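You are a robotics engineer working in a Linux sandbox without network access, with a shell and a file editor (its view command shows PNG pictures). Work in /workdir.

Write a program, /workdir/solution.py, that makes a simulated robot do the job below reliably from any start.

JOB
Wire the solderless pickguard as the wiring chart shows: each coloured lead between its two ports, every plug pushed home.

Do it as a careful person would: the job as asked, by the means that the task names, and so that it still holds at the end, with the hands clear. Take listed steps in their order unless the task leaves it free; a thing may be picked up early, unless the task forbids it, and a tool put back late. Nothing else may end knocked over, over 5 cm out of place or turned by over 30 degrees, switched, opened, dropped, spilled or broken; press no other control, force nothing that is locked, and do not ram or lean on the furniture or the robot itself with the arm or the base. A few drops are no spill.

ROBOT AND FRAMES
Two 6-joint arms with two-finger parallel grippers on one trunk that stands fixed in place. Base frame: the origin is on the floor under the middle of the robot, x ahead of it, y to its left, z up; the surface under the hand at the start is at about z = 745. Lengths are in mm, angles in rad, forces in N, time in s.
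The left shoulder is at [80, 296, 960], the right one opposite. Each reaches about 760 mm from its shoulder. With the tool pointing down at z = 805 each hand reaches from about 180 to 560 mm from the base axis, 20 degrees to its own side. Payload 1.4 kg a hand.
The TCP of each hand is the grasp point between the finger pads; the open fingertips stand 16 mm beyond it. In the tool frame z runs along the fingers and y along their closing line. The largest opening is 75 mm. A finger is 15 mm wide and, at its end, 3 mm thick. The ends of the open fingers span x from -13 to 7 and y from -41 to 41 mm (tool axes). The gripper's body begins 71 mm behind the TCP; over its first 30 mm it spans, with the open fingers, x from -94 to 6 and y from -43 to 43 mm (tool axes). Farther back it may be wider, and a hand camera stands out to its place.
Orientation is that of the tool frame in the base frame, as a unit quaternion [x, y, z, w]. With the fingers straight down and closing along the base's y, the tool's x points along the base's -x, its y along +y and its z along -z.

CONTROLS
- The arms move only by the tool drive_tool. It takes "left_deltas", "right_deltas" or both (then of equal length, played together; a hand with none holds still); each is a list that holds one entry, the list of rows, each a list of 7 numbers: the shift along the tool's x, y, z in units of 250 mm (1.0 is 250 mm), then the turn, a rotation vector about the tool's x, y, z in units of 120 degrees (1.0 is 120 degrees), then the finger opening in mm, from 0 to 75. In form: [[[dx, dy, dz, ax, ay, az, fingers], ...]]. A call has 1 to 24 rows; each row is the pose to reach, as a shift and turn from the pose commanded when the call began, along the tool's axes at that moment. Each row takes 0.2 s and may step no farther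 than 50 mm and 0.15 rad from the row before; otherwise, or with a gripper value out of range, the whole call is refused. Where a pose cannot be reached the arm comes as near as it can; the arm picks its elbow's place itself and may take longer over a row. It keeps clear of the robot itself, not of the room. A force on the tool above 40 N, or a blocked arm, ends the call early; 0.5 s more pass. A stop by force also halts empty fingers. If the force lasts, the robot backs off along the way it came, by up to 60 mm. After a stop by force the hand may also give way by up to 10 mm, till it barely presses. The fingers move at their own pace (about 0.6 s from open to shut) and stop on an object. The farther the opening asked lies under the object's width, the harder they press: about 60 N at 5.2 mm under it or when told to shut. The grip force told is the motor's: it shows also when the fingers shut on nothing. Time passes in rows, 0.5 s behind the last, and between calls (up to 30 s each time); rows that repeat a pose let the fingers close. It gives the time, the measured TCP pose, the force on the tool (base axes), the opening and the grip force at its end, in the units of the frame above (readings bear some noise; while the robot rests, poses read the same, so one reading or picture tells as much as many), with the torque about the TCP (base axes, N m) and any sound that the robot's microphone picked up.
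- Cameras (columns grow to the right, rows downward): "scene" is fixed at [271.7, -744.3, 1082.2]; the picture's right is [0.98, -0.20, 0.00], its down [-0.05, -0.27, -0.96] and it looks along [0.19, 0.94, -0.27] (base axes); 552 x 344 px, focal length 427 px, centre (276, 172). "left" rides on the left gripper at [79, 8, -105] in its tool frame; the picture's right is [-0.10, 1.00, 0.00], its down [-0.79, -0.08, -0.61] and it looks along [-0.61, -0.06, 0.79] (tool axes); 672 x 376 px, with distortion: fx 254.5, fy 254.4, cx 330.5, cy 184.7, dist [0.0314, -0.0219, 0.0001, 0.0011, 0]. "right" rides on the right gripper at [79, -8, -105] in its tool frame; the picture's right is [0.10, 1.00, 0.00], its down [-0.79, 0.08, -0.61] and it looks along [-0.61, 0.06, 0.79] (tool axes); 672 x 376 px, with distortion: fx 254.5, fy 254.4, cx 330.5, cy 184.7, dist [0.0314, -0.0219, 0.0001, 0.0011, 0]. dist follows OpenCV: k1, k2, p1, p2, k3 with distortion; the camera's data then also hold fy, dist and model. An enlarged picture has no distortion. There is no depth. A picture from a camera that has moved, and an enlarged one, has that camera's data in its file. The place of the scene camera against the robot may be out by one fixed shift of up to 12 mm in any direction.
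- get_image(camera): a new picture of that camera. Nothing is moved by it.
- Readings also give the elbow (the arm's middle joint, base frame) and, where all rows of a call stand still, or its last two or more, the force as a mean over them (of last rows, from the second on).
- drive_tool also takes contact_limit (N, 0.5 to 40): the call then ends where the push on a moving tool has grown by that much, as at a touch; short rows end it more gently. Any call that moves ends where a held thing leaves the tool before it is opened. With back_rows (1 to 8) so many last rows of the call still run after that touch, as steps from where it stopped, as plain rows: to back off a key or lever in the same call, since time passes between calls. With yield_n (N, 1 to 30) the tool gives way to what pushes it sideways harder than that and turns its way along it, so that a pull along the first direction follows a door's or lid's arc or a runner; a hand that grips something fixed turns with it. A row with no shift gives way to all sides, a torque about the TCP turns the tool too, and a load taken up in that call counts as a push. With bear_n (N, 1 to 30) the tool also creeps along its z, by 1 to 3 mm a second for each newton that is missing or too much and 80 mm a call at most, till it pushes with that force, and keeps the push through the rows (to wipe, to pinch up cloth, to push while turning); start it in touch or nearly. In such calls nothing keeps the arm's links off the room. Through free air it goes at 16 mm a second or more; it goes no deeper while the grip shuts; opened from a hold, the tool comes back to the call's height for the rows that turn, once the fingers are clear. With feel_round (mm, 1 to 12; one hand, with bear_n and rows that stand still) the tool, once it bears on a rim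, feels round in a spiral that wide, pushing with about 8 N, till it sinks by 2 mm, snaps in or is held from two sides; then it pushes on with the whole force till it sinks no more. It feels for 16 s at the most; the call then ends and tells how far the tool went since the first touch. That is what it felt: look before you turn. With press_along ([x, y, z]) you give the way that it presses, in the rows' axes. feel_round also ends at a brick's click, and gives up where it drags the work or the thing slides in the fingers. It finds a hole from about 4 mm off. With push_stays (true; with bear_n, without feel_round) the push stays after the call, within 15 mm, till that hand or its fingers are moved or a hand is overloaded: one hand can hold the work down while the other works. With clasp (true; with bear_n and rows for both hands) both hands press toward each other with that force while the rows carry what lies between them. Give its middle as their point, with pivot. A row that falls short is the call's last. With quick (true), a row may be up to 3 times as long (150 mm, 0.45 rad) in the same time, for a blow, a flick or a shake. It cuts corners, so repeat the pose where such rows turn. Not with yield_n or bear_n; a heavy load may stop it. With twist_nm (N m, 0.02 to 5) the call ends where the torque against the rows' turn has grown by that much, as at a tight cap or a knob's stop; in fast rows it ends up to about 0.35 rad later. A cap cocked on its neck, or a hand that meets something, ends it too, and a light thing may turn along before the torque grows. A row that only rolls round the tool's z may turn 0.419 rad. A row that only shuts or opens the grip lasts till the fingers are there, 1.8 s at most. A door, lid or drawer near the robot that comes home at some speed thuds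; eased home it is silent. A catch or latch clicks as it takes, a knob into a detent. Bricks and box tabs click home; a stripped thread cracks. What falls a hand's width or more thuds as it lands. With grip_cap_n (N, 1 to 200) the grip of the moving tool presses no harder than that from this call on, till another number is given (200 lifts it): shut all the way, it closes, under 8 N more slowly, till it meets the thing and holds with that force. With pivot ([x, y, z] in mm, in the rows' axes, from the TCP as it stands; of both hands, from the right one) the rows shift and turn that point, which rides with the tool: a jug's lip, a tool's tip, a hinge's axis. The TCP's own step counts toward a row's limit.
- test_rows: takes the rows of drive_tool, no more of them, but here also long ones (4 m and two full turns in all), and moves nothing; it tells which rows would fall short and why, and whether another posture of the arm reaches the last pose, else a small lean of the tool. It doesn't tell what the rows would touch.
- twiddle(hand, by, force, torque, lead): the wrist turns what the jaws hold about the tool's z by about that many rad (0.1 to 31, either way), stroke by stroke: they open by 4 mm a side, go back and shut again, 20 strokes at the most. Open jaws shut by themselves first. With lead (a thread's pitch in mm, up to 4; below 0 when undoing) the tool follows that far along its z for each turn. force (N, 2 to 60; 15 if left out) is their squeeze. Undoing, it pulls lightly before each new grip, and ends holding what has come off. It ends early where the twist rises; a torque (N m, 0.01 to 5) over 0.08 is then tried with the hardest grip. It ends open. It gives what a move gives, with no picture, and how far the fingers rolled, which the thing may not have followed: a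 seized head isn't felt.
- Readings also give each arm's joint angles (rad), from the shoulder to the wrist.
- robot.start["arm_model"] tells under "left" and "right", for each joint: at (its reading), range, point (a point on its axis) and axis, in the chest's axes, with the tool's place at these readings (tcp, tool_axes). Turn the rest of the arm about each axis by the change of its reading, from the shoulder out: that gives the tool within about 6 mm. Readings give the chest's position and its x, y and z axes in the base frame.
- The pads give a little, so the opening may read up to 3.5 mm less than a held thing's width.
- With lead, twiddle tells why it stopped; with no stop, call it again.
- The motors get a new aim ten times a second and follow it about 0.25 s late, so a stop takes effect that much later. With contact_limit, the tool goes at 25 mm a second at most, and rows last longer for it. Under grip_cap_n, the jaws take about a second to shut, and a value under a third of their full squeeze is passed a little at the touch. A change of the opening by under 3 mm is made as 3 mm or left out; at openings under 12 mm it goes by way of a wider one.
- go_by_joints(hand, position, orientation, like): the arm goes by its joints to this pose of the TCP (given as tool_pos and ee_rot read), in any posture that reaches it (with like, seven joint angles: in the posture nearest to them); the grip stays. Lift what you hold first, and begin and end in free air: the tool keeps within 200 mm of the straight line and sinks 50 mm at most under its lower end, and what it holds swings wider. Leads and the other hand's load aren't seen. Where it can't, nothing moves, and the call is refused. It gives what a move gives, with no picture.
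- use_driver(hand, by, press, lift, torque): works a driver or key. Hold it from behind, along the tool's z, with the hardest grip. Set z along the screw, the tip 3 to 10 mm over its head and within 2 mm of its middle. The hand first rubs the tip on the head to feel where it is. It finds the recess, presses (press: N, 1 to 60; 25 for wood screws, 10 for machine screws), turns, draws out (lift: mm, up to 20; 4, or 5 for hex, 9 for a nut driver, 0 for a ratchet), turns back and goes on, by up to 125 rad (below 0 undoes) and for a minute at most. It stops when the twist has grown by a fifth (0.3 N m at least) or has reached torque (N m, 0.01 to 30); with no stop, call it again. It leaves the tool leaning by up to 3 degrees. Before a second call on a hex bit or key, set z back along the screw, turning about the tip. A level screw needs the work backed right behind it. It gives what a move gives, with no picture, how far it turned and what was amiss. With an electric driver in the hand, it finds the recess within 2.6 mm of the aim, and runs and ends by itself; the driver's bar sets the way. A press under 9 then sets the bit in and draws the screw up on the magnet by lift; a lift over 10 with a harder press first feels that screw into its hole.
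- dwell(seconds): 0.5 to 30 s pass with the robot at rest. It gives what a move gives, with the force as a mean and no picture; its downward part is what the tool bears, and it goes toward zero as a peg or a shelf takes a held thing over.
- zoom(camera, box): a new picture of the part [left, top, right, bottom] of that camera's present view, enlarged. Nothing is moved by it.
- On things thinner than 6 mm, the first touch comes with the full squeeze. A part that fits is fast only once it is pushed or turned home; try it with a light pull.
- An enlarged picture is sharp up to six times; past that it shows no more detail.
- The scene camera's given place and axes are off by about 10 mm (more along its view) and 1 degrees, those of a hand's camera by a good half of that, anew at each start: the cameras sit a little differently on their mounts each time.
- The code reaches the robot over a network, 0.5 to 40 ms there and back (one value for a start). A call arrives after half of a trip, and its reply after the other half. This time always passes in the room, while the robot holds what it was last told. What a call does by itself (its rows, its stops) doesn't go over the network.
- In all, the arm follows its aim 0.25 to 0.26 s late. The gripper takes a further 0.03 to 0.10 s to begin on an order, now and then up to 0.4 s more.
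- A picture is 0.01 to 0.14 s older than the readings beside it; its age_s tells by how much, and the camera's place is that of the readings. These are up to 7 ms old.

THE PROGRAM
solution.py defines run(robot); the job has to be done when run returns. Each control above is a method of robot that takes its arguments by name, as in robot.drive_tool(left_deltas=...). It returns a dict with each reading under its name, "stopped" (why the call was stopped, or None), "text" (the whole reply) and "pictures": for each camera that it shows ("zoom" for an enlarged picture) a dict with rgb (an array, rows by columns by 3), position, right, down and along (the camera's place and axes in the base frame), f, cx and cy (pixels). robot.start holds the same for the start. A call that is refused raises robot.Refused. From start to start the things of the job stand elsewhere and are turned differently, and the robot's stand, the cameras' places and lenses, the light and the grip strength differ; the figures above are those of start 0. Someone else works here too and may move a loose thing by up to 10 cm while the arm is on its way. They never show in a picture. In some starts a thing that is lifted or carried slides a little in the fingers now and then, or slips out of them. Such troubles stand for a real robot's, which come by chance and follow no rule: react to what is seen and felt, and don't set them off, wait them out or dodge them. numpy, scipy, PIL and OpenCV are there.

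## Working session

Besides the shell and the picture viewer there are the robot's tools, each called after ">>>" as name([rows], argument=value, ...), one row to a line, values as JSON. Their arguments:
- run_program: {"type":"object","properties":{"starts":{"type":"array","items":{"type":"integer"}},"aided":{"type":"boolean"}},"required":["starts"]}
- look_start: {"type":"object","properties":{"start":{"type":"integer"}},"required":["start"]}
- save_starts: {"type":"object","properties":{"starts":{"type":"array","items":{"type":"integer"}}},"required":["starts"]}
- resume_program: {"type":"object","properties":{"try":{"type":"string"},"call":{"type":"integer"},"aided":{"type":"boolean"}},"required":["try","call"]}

Start 0 reads:
t: 0.0
left_tool_pos: [310.4, 243.9, 978.0]
left_ee_rot: [0.002, 1.0, -0.003, 0.002]
left_wrist_force: [-0.3, 1.0, 0.2]
left_ft_torque: [0.01, 0.03, 0.0]
left_gripper_width: 74.9
left_gripper_force: 0.1
left_joint angles: [0.185, 0.099, 0.0, 1.728, 1.309, 1.566, 0.182]
left_elbow: [106.0, 291.2, 1223.0]
right_tool_pos: [268.7, -48.4, 978.4]
right_ee_rot: [-0.002, 1.0, 0.003, 0.0]
right_wrist_force: [-0.3, -0.1, 0.3]
right_ft_torque: [-0.03, -0.01, -0.03]
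right_gripper_width: 74.9
right_gripper_force: 0.0
right_joint angles: [0.782, 0.323, 0.0, 1.456, 1.36, 1.566, 0.777]
right_elbow: [133.0, -227.1, 1210.0]
chest position: [-0.0, -0.1, 960.2]
chest axes: [[1.0, -0.0004, 0.0], [0.0004, 1.0, 0.0], [0.0, 0.0, 1.0]]
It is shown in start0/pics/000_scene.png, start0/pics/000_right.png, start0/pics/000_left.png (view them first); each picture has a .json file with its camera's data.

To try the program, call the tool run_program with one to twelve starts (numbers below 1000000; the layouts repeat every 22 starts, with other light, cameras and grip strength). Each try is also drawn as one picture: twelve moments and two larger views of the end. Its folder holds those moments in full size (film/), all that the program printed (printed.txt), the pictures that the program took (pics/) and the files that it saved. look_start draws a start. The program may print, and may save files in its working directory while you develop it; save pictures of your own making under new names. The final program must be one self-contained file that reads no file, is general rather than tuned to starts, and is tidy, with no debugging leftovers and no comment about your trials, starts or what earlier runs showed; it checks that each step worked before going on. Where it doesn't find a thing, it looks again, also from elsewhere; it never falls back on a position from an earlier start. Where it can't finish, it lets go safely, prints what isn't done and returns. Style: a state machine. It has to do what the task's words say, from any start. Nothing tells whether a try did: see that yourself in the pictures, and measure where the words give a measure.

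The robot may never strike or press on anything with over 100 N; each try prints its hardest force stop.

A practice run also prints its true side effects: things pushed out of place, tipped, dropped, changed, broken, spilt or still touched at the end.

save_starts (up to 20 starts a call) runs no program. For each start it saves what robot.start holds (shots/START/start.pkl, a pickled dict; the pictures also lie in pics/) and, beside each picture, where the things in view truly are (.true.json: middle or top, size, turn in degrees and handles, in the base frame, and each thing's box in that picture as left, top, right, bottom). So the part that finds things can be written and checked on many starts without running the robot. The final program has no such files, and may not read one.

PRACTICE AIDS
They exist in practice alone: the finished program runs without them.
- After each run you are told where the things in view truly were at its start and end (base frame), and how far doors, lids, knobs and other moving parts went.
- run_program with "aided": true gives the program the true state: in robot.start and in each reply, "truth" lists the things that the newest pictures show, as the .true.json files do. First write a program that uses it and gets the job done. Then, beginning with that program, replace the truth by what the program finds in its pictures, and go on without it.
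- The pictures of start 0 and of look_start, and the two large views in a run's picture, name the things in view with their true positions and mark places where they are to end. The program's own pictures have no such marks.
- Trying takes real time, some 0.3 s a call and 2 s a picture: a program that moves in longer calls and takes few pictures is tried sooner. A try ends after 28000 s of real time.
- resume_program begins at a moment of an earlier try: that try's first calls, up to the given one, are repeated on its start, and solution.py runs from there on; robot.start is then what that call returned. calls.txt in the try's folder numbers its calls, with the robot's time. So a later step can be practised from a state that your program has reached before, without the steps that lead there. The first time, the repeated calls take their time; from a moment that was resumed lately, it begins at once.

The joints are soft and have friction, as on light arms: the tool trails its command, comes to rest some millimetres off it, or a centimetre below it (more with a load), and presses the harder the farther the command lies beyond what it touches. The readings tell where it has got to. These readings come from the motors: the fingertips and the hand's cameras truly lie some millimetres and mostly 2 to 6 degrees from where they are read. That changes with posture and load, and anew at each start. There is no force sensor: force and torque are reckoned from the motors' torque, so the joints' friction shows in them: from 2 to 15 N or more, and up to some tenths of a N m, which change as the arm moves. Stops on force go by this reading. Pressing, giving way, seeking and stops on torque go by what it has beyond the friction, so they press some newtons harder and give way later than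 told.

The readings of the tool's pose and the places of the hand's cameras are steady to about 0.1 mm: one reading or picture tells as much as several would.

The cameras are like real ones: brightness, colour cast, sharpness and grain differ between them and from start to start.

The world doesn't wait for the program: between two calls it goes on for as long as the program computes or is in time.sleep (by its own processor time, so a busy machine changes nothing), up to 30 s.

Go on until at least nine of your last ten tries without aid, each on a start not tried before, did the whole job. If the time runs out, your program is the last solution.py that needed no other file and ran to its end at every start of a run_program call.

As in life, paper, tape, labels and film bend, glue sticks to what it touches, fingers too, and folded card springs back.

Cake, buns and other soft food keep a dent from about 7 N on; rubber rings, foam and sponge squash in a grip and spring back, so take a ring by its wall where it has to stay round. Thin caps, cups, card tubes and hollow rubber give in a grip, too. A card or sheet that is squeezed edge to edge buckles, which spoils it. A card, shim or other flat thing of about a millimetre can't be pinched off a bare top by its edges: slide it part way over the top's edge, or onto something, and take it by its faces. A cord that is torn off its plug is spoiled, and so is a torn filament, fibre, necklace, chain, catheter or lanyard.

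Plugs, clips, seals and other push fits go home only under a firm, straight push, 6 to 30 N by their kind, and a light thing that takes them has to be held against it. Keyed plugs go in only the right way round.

```bash
cd /workdir; ls -laR . | head -50; cat start0/pics/*.json; nproc; free -g; python3 -c "import cv2, scipy, numpy; print(cv2.__version__, scipy.__version__, numpy.__version__)"
```

```text
.:
total 16
drwxr-xr-x  4 agent agent 4096 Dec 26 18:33 .
drwxr-xr-x 22 root  root  4096 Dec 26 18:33 ..
drwxr-xr-x  2 agent agent 4096 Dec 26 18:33 pics
drwxr-xr-x  3 agent agent 4096 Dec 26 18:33 start0

./pics:
total 8
drwxr-xr-x 2 agent agent 4096 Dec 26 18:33 .
drwxr-xr-x 4 agent agent 4096 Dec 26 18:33 ..

./start0:
total 12
drwxr-xr-x 3 agent agent 4096 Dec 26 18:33 .
drwxr-xr-x 4 agent agent 4096 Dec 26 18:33 ..
drwxr-xr-x 2 agent agent 4096 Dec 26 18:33 pics

./start0/pics:
total 988
drwxr-xr-x 2 agent agent   4096 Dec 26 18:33 .
drwxr-xr-x 3 agent agent   4096 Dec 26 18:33 ..
-rw-r--r-- 1 agent agent    275 Jan  1  1970 000_left.json
-rw-r--r-- 1 agent agent 357233 Jan  1  1970 000_left.png
-rw-r--r-- 1 agent agent    271 Jan  1  1970 000_right.json
-rw-r--r-- 1 agent agent 333686 Jan  1  1970 000_right.png
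-rw-r--r-- 1 agent agent    197 Jan  1  1970 000_scene.json
-rw-r--r-- 1 agent agent 293186 Jan  1  1970 000_scene.png
{"position": [230.6, 252.9, 1082.4], "right": [0.1033, 0.9946, -0.0052], "down": [0.7839, -0.0781, 0.616], "along": [0.6123, -0.0677, -0.7878], "f": 254.5, "cx": 330.5, "cy": 184.7, "fy": 254.4, "dist": [0.0314, -0.0219, 0.0001, 0.0011, 0], "model": "radial", "age_s": 0.045}{"position": [189.4, -56.3, 1082.9], "right": [-0.0993, 0.995, 0.0077], "down": [0.7869, 0.0738, 0.6127], "along": [0.609, 0.067, -0.7903], "f": 254.5, "cx": 330.5, "cy": 184.7, "fy": 254.4, "dist": [0.0314, -0.0219, 0.0001, 0.0011, 0], "model": "radial", "age_s": 0.053}{"position": [271.7, -744.3, 1082.2], "right": [0.9797, -0.2005, 0.0], "down": [-0.0549, -0.2683, -0.9618], "along": [0.1929, 0.9422, -0.2738], "f": 427.1, "cx": 276.0, "cy": 172.0, "age_s": 0.075}2
               total        used        free      shared  buff/cache   available
Mem:               3           0           3           0           0           3
Swap:              0           0           0
4.12.0 1.16.1 2.3.5
```

View /workdir/start0/pics/000_scene.png

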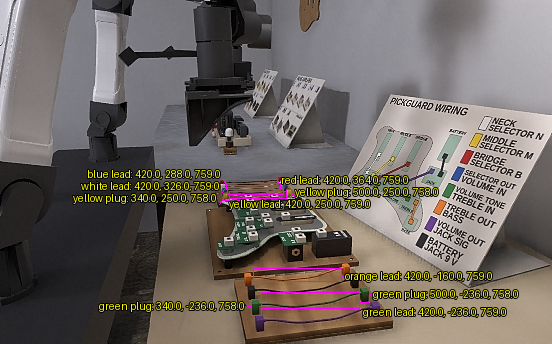

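View /workdir/start0/pics/000_right.png

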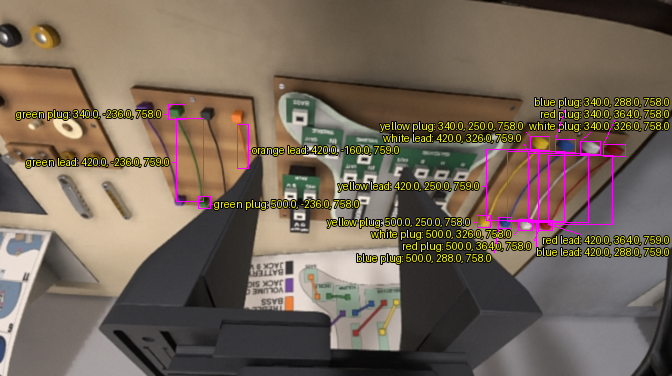

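View /workdir/start0/pics/000_left.png

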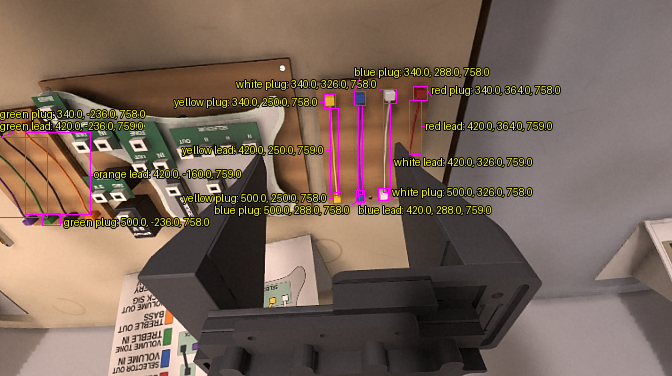

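>>> save_starts(starts=[0,1,2,3,4,5,6,7,8,9,10,11,12,13,14,15,16,17,18,19])

```text
shots/0: start.pkl, pics/000_scene.true.json, pics/000_right.true.json, pics/000_left.true.json
shots/1: start.pkl, pics/000_scene.true.json, pics/000_right.true.json, pics/000_left.true.json
shots/2: start.pkl, pics/000_scene.true.json, pics/000_right.true.json, pics/000_left.true.json
shots/3: start.pkl, pics/000_scene.true.json, pics/000_right.true.json, pics/000_left.true.json
shots/4: start.pkl, pics/000_scene.true.json, pics/000_right.true.json, pics/000_left.true.json
shots/5: start.pkl, pics/000_scene.true.json, pics/000_right.true.json, pics/000_left.true.json
shots/6: start.pkl, pics/000_scene.true.json, pics/000_right.true.json, pics/000_left.true.json
shots/7: start.pkl, pics/000_scene.true.json, pics/000_right.true.json, pics/000_left.true.json
shots/8: start.pkl, pics/000_scene.true.json, pics/000_right.true.json, pics/000_left.true.json
shots/9: start.pkl, pics/000_scene.true.json, pics/000_right.true.json, pics/000_left.true.json
shots/10: start.pkl, pics/000_scene.true.json, pics/000_right.true.json, pics/000_left.true.json
shots/11: start.pkl, pics/000_scene.true.json, pics/000_right.true.json, pics/000_left.true.json
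shots/12: start.pkl, pics/000_scene.true.json, pics/000_right.true.json, pics/000_left.true.json
shots/13: start.pkl, pics/000_scene.true.json, pics/000_right.true.json, pics/000_left.true.json
shots/14: start.pkl, pics/000_scene.true.json, pics/000_right.true.json, pics/000_left.true.json
shots/15: start.pkl, pics/000_scene.true.json, pics/000_right.true.json, pics/000_left.true.json
shots/16: start.pkl, pics/000_scene.true.json, pics/000_right.true.json, pics/000_left.true.json
shots/17: start.pkl, pics/000_scene.true.json, pics/000_right.true.json, pics/000_left.true.json
shots/18: start.pkl, pics/000_scene.true.json, pics/000_right.true.json, pics/000_left.true.json
shots/19: start.pkl, pics/000_scene.true.json, pics/000_right.true.json, pics/000_left.true.json
```

>>> look_start(start=1)

```text
t: 0.0
left_tool_pos: [300.8, 145.2, 978.3]
left_ee_rot: [0.002, 1.0, -0.003, 0.0]
left_wrist_force: [0.6, -0.1, -1.0]
left_ft_torque: [0.0, -0.03, 0.01]
left_gripper_width: 75.0
left_gripper_force: 0.1
left_joint angles: [0.496, 0.195, 0.0, 1.616, 1.326, 1.566, 0.492]
left_elbow: [122.9, 266.0, 1218.8]
right_tool_pos: [268.6, -447.9, 976.7]
right_ee_rot: [0.002, 1.0, -0.004, -0.001]
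right_wrist_force: [0.5, -0.7, 0.3]
right_ft_torque: [-0.01, -0.01, 0.05]
right_gripper_width: 75.0
right_gripper_force: 0.2
right_joint angles: [-0.525, 0.075, 0.0, 1.761, 1.302, 1.58, -0.522]
right_elbow: [94.2, -319.9, 1222.9]
chest position: [-0.2, 0.0, 960.0]
chest axes: [[1.0, -0.0004, 0.0], [0.0004, 1.0, 0.0], [0.0, 0.0, 1.0]]
pictures: runs/002_start1/pics/000_scene.png, runs/002_start1/pics/000_right.png, runs/002_start1/pics/000_left.png
```

```bash
cd /workdir; cat shots/0/pics/000_scene.true.json; echo; cat shots/0/pics/000_left.true.json; echo;  cat shots/0/pics/000_right.true.json; python3 -c "
import pickle
d=pickle.load(open('shots/0/start.pkl','rb'))
for k,v in d.items():
    if k=='pictures':
        for c,p in v.items(): print(c,{a:(b if a!='rgb' else b.shape) for a,b in p.items()})
    else: print(k,repr(v))
"
```

```text
{"time_s": 0.0, "things": [{"name": "white lead", "centre": [420.0, 326.0, 759.0], "corners": [[348.0, 326.0, 765.0], [493.0, 326.0, 765.0], [493.0, 326.0, 765.0], [348.0, 326.0, 765.0]], "top_z": 765.0, "box": [226, 183, 280, 189]}, {"name": "white plug", "centre": [340.0, 326.0, 758.0], "size": [10.0, 12.0, 24.0], "yaw": 0.0, "tilt": 0, "foot_top_z": [746.0, 770.0]}, {"name": "white plug", "centre": [500.0, 326.0, 758.0], "size": [10.0, 12.0, 24.0], "yaw": 180.0, "tilt": 0, "foot_top_z": [746.0, 770.0]}, {"name": "yellow lead", "centre": [420.0, 250.0, 759.0], "corners": [[348.0, 250.0, 765.0], [493.0, 250.0, 765.0], [493.0, 250.0, 765.0], [348.0, 250.0, 765.0]], "top_z": 765.0, "box": [229, 191, 286, 198]}, {"name": "yellow plug", "centre": [340.0, 250.0, 758.0], "size": [10.0, 12.0, 24.0], "yaw": 0.0, "tilt": 0, "foot_top_z": [746.0, 770.0], "box": [223, 193, 229, 200]}, {"name": "yellow plug", "centre": [500.0, 250.0, 758.0],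 "size": [10.0, 12.0, 24.0], "yaw": 180.0, "tilt": 0, "foot_top_z": [746.0, 770.0], "box": [286, 189, 291, 197]}, {"name": "red lead", "centre": [420.0, 364.0, 759.0], "corners": [[348.0, 364.0, 765.0], [493.0, 364.0, 765.0], [493.0, 364.0, 765.0], [348.0, 364.0, 765.0]], "top_z": 765.0, "box": [225, 179, 277, 185]}, {"name": "red plug", "centre": [340.0, 364.0, 758.0], "size": [10.0, 12.0, 24.0], "yaw": 0.0, "tilt": 0, "foot_top_z": [746.0, 770.0]}, {"name": "red plug", "centre": [500.0, 364.0, 758.0], "size": [10.0, 12.0, 24.0], "yaw": 180.0, "tilt": 0, "foot_top_z": [746.0, 770.0]}, {"name": "blue lead", "centre": [420.0, 288.0, 759.0], "corners": [[348.0, 288.0, 765.0], [493.0, 288.0, 765.0], [493.0, 288.0, 765.0], [348.0, 288.0, 765.0]], "top_z": 765.0, "box": [227, 187, 283, 194]}, {"name": "blue plug", "centre": [340.0, 288.0, 758.0], "size": [10.0, 12.0, 24.0], "yaw": 0.0, "tilt": 0, "foot_top_z": [746.0, 770.0]}, {"name": "blue plug", "centre": [500.0, 288.0, 758.0], "size": [10.0, 12.0, 24.0], "yaw": 180.0, "tilt": 0, "foot_top_z": [746.0, 770.0]}, {"name": "green lead", "centre": [420.0, -236.0, 759.0], "corners": [[347.0, -236.0, 765.0], [492.0, -236.0, 765.0], [492.0, -236.0, 765.0], [347.0, -236.0, 765.0]], "top_z": 765.0, "box": [261, 292, 359, 308]}, {"name": "green plug", "centre": [340.0, -236.0, 758.0], "size": [10.0, 12.0, 24.0], "yaw": 0.0, "tilt": 0, "foot_top_z": [746.0, 770.0], "box": [251, 299, 261, 315]}, {"name": "green plug", "centre": [500.0, -236.0, 758.0], "size": [10.0, 12.0, 24.0], "yaw": 180.0, "tilt": 0, "foot_top_z": [746.0, 770.0], "box": [359, 287, 369, 302]}, {"name": "orange lead", "centre": [420.0, -160.0, 759.0], "corners": [[347.0, -160.0, 765.0], [492.0, -160.0, 765.0], [492.0, -160.0, 765.0], [347.0, -160.0, 765.0]], "top_z":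 765.0, "box": [253, 268, 341, 281]}]}
{"time_s": 0.0, "things": [{"name": "white lead", "centre": [420.0, 326.0, 759.0], "corners": [[348.0, 326.0, 765.0], [493.0, 326.0, 765.0], [493.0, 326.0, 765.0], [348.0, 326.0, 765.0]], "top_z": 765.0, "box": [383, 103, 390, 192]}, {"name": "white plug", "centre": [340.0, 326.0, 758.0], "size": [10.0, 12.0, 24.0], "yaw": 0.0, "tilt": 0, "foot_top_z": [746.0, 770.0], "box": [383, 89, 396, 103]}, {"name": "white plug", "centre": [500.0, 326.0, 758.0], "size": [10.0, 12.0, 24.0], "yaw": 180.0, "tilt": 0, "foot_top_z": [746.0, 770.0], "box": [378, 188, 388, 200]}, {"name": "yellow lead", "centre": [420.0, 250.0, 759.0], "corners": [[348.0, 250.0, 765.0], [493.0, 250.0, 765.0], [493.0, 250.0, 765.0], [348.0, 250.0, 765.0]], "top_z": 765.0, "box": [330, 108, 338, 195]}, {"name": "yellow plug", "centre": [340.0, 250.0, 758.0], "size": [10.0, 12.0, 24.0], "yaw": 0.0, "tilt": 0, "foot_top_z": [746.0, 770.0], "box": [324, 94, 335, 108]}, {"name": "yellow plug", "centre": [500.0, 250.0, 758.0], "size": [10.0, 12.0, 24.0], "yaw": 180.0, "tilt": 0, "foot_top_z": [746.0, 770.0], "box": [333, 192, 341, 203]}, {"name": "red lead", "centre": [420.0, 364.0, 759.0], "corners": [[348.0, 364.0, 765.0], [493.0, 364.0, 765.0], [493.0, 364.0, 765.0], [348.0, 364.0, 765.0]], "top_z": 765.0, "box": [409, 100, 421, 154]}, {"name": "red plug", "centre": [340.0, 364.0, 758.0], "size": [10.0, 12.0, 24.0], "yaw": 0.0, "tilt": 0, "foot_top_z": [746.0, 770.0], "box": [413, 86, 427, 100]}, {"name": "red plug", "centre": [500.0, 364.0, 758.0], "size": [10.0, 12.0, 24.0], "yaw": 180.0, "tilt": 0, "foot_top_z": [746.0, 770.0]}, {"name": "blue lead", "centre": [420.0, 288.0, 759.0], "corners": [[348.0, 288.0, 765.0], [493.0, 288.0, 765.0], [493.0, 288.0, 765.0], [348.0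, 288.0, 765.0]], "top_z": 765.0, "box": [358, 105, 362, 194]}, {"name": "blue plug", "centre": [340.0, 288.0, 758.0], "size": [10.0, 12.0, 24.0], "yaw": 0.0, "tilt": 0, "foot_top_z": [746.0, 770.0], "box": [354, 91, 365, 105]}, {"name": "blue plug", "centre": [500.0, 288.0, 758.0], "size": [10.0, 12.0, 24.0], "yaw": 180.0, "tilt": 0, "foot_top_z": [746.0, 770.0], "box": [356, 190, 364, 202]}, {"name": "green lead", "centre": [420.0, -236.0, 759.0], "corners": [[347.0, -236.0, 765.0], [492.0, -236.0, 765.0], [492.0, -236.0, 765.0], [347.0, -236.0, 765.0]], "top_z": 765.0, "box": [-21, 137, 47, 217]}, {"name": "green plug", "centre": [340.0, -236.0, 758.0], "size": [10.0, 12.0, 24.0], "yaw": 0.0, "tilt": 0, "foot_top_z": [746.0, 770.0], "box": [-27, 126, -11, 140]}, {"name": "green plug", "centre": [500.0, -236.0, 758.0], "size": [10.0, 12.0, 24.0], "yaw": 180.0, "tilt": 0, "foot_top_z": [746.0, 770.0], "box": [42, 213, 60, 225]}, {"name": "orange lead", "centre": [420.0, -160.0, 759.0], "corners": [[347.0, -160.0, 765.0], [492.0, -160.0, 765.0], [492.0, -160.0, 765.0], [347.0, -160.0, 765.0]], "top_z": 765.0, "box": [25, 132, 90, 214]}]}
{"time_s": 0.0, "things": [{"name": "white lead", "centre": [420.0, 326.0, 759.0], "corners": [[348.0, 326.0, 765.0], [493.0, 326.0, 765.0], [493.0, 326.0, 765.0], [348.0, 326.0, 765.0]], "top_z": 765.0, "box": [528, 153, 588, 222]}, {"name": "white plug", "centre": [340.0, 326.0, 758.0], "size": [10.0, 12.0, 24.0], "yaw": 0.0, "tilt": 0, "foot_top_z": [746.0, 770.0], "box": [580, 141, 600, 154]}, {"name": "white plug", "centre": [500.0, 326.0, 758.0], "size": [10.0, 12.0, 24.0], "yaw": 180.0, "tilt": 0, "foot_top_z": [746.0, 770.0], "box": [518, 219, 532, 230]}, {"name": "yellow lead", "centre": [420.0, 250.0, 759.0], "corners": [[348.0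, 250.0, 765.0], [493.0, 250.0, 765.0], [493.0, 250.0, 765.0], [348.0, 250.0, 765.0]], "top_z": 765.0, "box": [486, 149, 538, 220]}, {"name": "yellow plug", "centre": [340.0, 250.0, 758.0], "size": [10.0, 12.0, 24.0], "yaw": 0.0, "tilt": 0, "foot_top_z": [746.0, 770.0], "box": [530, 136, 549, 150]}, {"name": "yellow plug", "centre": [500.0, 250.0, 758.0], "size": [10.0, 12.0, 24.0], "yaw": 180.0, "tilt": 0, "foot_top_z": [746.0, 770.0], "box": [477, 215, 490, 227]}, {"name": "red lead", "centre": [420.0, 364.0, 759.0], "corners": [[348.0, 364.0, 765.0], [493.0, 364.0, 765.0], [493.0, 364.0, 765.0], [348.0, 364.0, 765.0]], "top_z": 765.0, "box": [548, 155, 612, 224]}, {"name": "red plug", "centre": [340.0, 364.0, 758.0], "size": [10.0, 12.0, 24.0], "yaw": 0.0, "tilt": 0, "foot_top_z": [746.0, 770.0], "box": [603, 144, 625, 156]}, {"name": "red plug", "centre": [500.0, 364.0, 758.0], "size": [10.0, 12.0, 24.0], "yaw": 180.0, "tilt": 0, "foot_top_z": [746.0, 770.0], "box": [538, 220, 552, 230]}, {"name": "blue lead", "centre": [420.0, 288.0, 759.0], "corners": [[348.0, 288.0, 765.0], [493.0, 288.0, 765.0], [493.0, 288.0, 765.0], [348.0, 288.0, 765.0]], "top_z": 765.0, "box": [507, 151, 564, 221]}, {"name": "blue plug", "centre": [340.0, 288.0, 758.0], "size": [10.0, 12.0, 24.0], "yaw": 0.0, "tilt": 0, "foot_top_z": [746.0, 770.0], "box": [555, 139, 575, 152]}, {"name": "blue plug", "centre": [500.0, 288.0, 758.0], "size": [10.0, 12.0, 24.0], "yaw": 180.0, "tilt": 0, "foot_top_z": [746.0, 770.0], "box": [498, 217, 511, 228]}, {"name": "green lead", "centre": [420.0, -236.0, 759.0], "corners": [[347.0, -236.0, 765.0], [492.0, -236.0, 765.0], [492.0, -236.0, 765.0], [347.0, -236.0, 765.0]], "top_z": 765.0, "box": [176, 118, 203, 201]}, {"name": "green plug", "centre": [340.0,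 -236.0, 758.0], "size": [10.0, 12.0, 24.0], "yaw": 0.0, "tilt": 0, "foot_top_z": [746.0, 770.0], "box": [168, 104, 185, 119]}, {"name": "green plug", "centre": [500.0, -236.0, 758.0], "size": [10.0, 12.0, 24.0], "yaw": 180.0, "tilt": 0, "foot_top_z": [746.0, 770.0], "box": [198, 196, 210, 208]}, {"name": "orange lead", "centre": [420.0, -160.0, 759.0], "corners": [[347.0, -160.0, 765.0], [492.0, -160.0, 765.0], [492.0, -160.0, 765.0], [347.0, -160.0, 765.0]], "top_z": 765.0, "box": [237, 124, 248, 168]}]}stopped None
text 't: 0.0\nleft_tool_pos: [310.4, 243.9, 978.0]\nleft_ee_rot: [0.002, 1.0, -0.003, 0.002]\nleft_wrist_force: [-0.3, 1.0, 0.2]\nleft_ft_torque: [0.01, 0.03, 0.0]\nleft_gripper_width: 74.9\nleft_gripper_force: 0.1\nleft_joint angles: [0.185, 0.099, 0.0, 1.728, 1.309, 1.566, 0.182]\nleft_elbow: [106.0, 291.2, 1223.0]\nright_tool_pos: [268.7, -48.4, 978.4]\nright_ee_rot: [-0.002, 1.0, 0.003, 0.0]\nright_wrist_force: [-0.3, -0.1, 0.3]\nright_ft_torque: [-0.03, -0.01, -0.03]\nright_gripper_width: 74.9\nright_gripper_force: 0.0\nright_joint angles: [0.782, 0.323, 0.0, 1.456, 1.36, 1.566, 0.777]\nright_elbow: [133.0, -227.1, 1210.0]\nchest position: [-0.0, -0.1, 960.2]\nchest axes: [[1.0, -0.0004, 0.0], [0.0004, 1.0, 0.0], [0.0, 0.0, 1.0]]'
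t 0.0
left_tool_pos [310.4, 243.9, 978.0]
left_ee_rot [0.002, 1.0, -0.003, 0.002]
left_wrist_force [-0.3, 1.0, 0.2]
left_ft_torque [0.01, 0.03, 0.0]
left_gripper_width 74.9
left_gripper_force 0.1
left_joint angles [0.185, 0.099, 0.0, 1.728, 1.309, 1.566, 0.182]
left_elbow [106.0, 291.2, 1223.0]
right_tool_pos [268.7, -48.4, 978.4]
right_ee_rot [-0.002, 1.0, 0.003, 0.0]
right_wrist_force [-0.3, -0.1, 0.3]
right_ft_torque [-0.03, -0.01, -0.03]
right_gripper_width 74.9
right_gripper_force 0.0
right_joint angles [0.782, 0.323, 0.0, 1.456, 1.36, 1.566, 0.777]
right_elbow [133.0, -227.1, 1210.0]
chest position [-0.0, -0.1, 960.2]
chest axes [[1.0, -0.0004, 0.0], [0.0004, 1.0, 0.0], [0.0, 0.0, 1.0]]
scene {'position': array([ 271.7, -744.3, 1082.2]), 'right': array([ 0.9797, -0.2005,  0.    ]), 'down': array([-0.0549, -0.2683, -0.9618]), 'along': array([ 0.1929,  0.9422, -0.2738]), 'f': 427.1, 'cx': 276.0, 'cy': 172.0, 'age_s': 0.075, 'rgb': (344, 552, 3)}
right {'position': array([ 189.4,  -56.3, 1082.9]), 'right': array([-0.0993,  0.995 ,  0.0077]), 'down': array([0.7869, 0.0738, 0.6127]), 'along': array([ 0.609 ,  0.067 , -0.7903]), 'f': 254.5, 'cx': 330.5, 'cy': 184.7, 'fy': 254.4, 'dist': array([ 0.0314, -0.0219,  0.0001,  0.0011,  0.    ]), 'model': 'radial', 'age_s': 0.053, 'rgb': (376, 672, 3)}
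left {'position': array([ 230.6,  252.9, 1082.4]), 'right': array([ 0.1033,  0.9946, -0.0052]), 'down': array([ 0.7839, -0.0781,  0.616 ]), 'along': array([ 0.6123, -0.0677, -0.7878]), 'f': 254.5, 'cx': 330.5, 'cy': 184.7, 'fy': 254.4, 'dist': array([ 0.0314, -0.0219,  0.0001,  0.0011,  0.    ]), 'model': 'radial', 'age_s': 0.045, 'rgb': (376, 672, 3)}
arm_model {'left': {'at': [0.18483, 0.09931, 0.0, 1.72823, 1.309, 1.56486, 0.18099], 'range': [[-2.58309, 3.01942], [-1.53589, 2.05949], [0.0, 0.0], [0.03491, 3.05433], [-1.53589, 1.53589], [0.03491, 3.10669], [-2.05949, 2.05949]], 'point': [[60.0, 300.0, -40.9], [79.7, 296.3, 0.0], [79.7, 296.3, 0.0], [105.4, 291.5, 262.7], [353.3, 245.2, 258.5], [392.5, 237.9, 184.7], [353.8, 244.9, 149.2]], 'axis': [[0.0, 0.0, -1.0], [0.1837, 0.983, 0.0], [0.0, 0.0, 0.0], [0.1837, 0.983, 0.0], [0.1837, 0.983, 0.0], [0.983, -0.1837, 0.005], [-0.0039, 0.0068, 1.0]], 'slides': [False, False, False, False, False, False, False], 'tcp': [310.3, 244.1, 18.0], 'tool_axes': [[-1.0, 0.0038, -0.0039], [0.0038, 1.0, -0.0068], [0.0039, -0.0068, -1.0]]}, 'right': {'at': [0.78138, 0.32236, 0.0, 1.4556, 1.35926, 1.56556, 0.77754], 'range': [[-2.58309, 3.01942], [-1.53589, 2.05949], [0.0, 0.0], [0.03491, 3.05433], [-1.53589, 1.53589], [0.03491, 3.10669], [-2.05949, 2.05949]], 'point': [[60.0, -300.0, -40.9], [74.2, -285.9, 0.0], [74.2, -285.9, 0.0], [133.6, -227.0, 250.4], [312.6, -49.5, 258.7], [340.8, -21.4, 184.9], [312.8, -49.0, 149.4]], 'axis': [[0.0, 0.0, 1.0], [-0.7042, 0.71, 0.0], [0.0, 0.0, 0.0], [-0.7042, 0.71, 0.0], [-0.7042, 0.71, 0.0], [-0.71, -0.7042, -0.0043], [-0.0006, 0.0067, -1.0]], 'slides': [False, False, False, False, False, False, False], 'tcp': [268.7, -48.3, 18.4], 'tool_axes': [[-1.0, -0.0038, 0.0005], [-0.0038, 1.0, 0.0067], [-0.0006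, 0.0067, -1.0]]}}
```

```bash
cd /workdir; mkdir -p tmp; python3 -c "
import cv2,numpy as np
for cam in ['scene','left','right']:
  for b in range(2):
    ims=[cv2.imread(f'shots/{i}/pics/000_{cam}.png') for i in range(b*9,b*9+9)]
    cv2.imwrite(f'tmp/m_{cam}{b}.png',np.vstack([np.hstack(ims[r*3:r*3+3]) for r in range(3)]))
"
```

```text
(no output)
```

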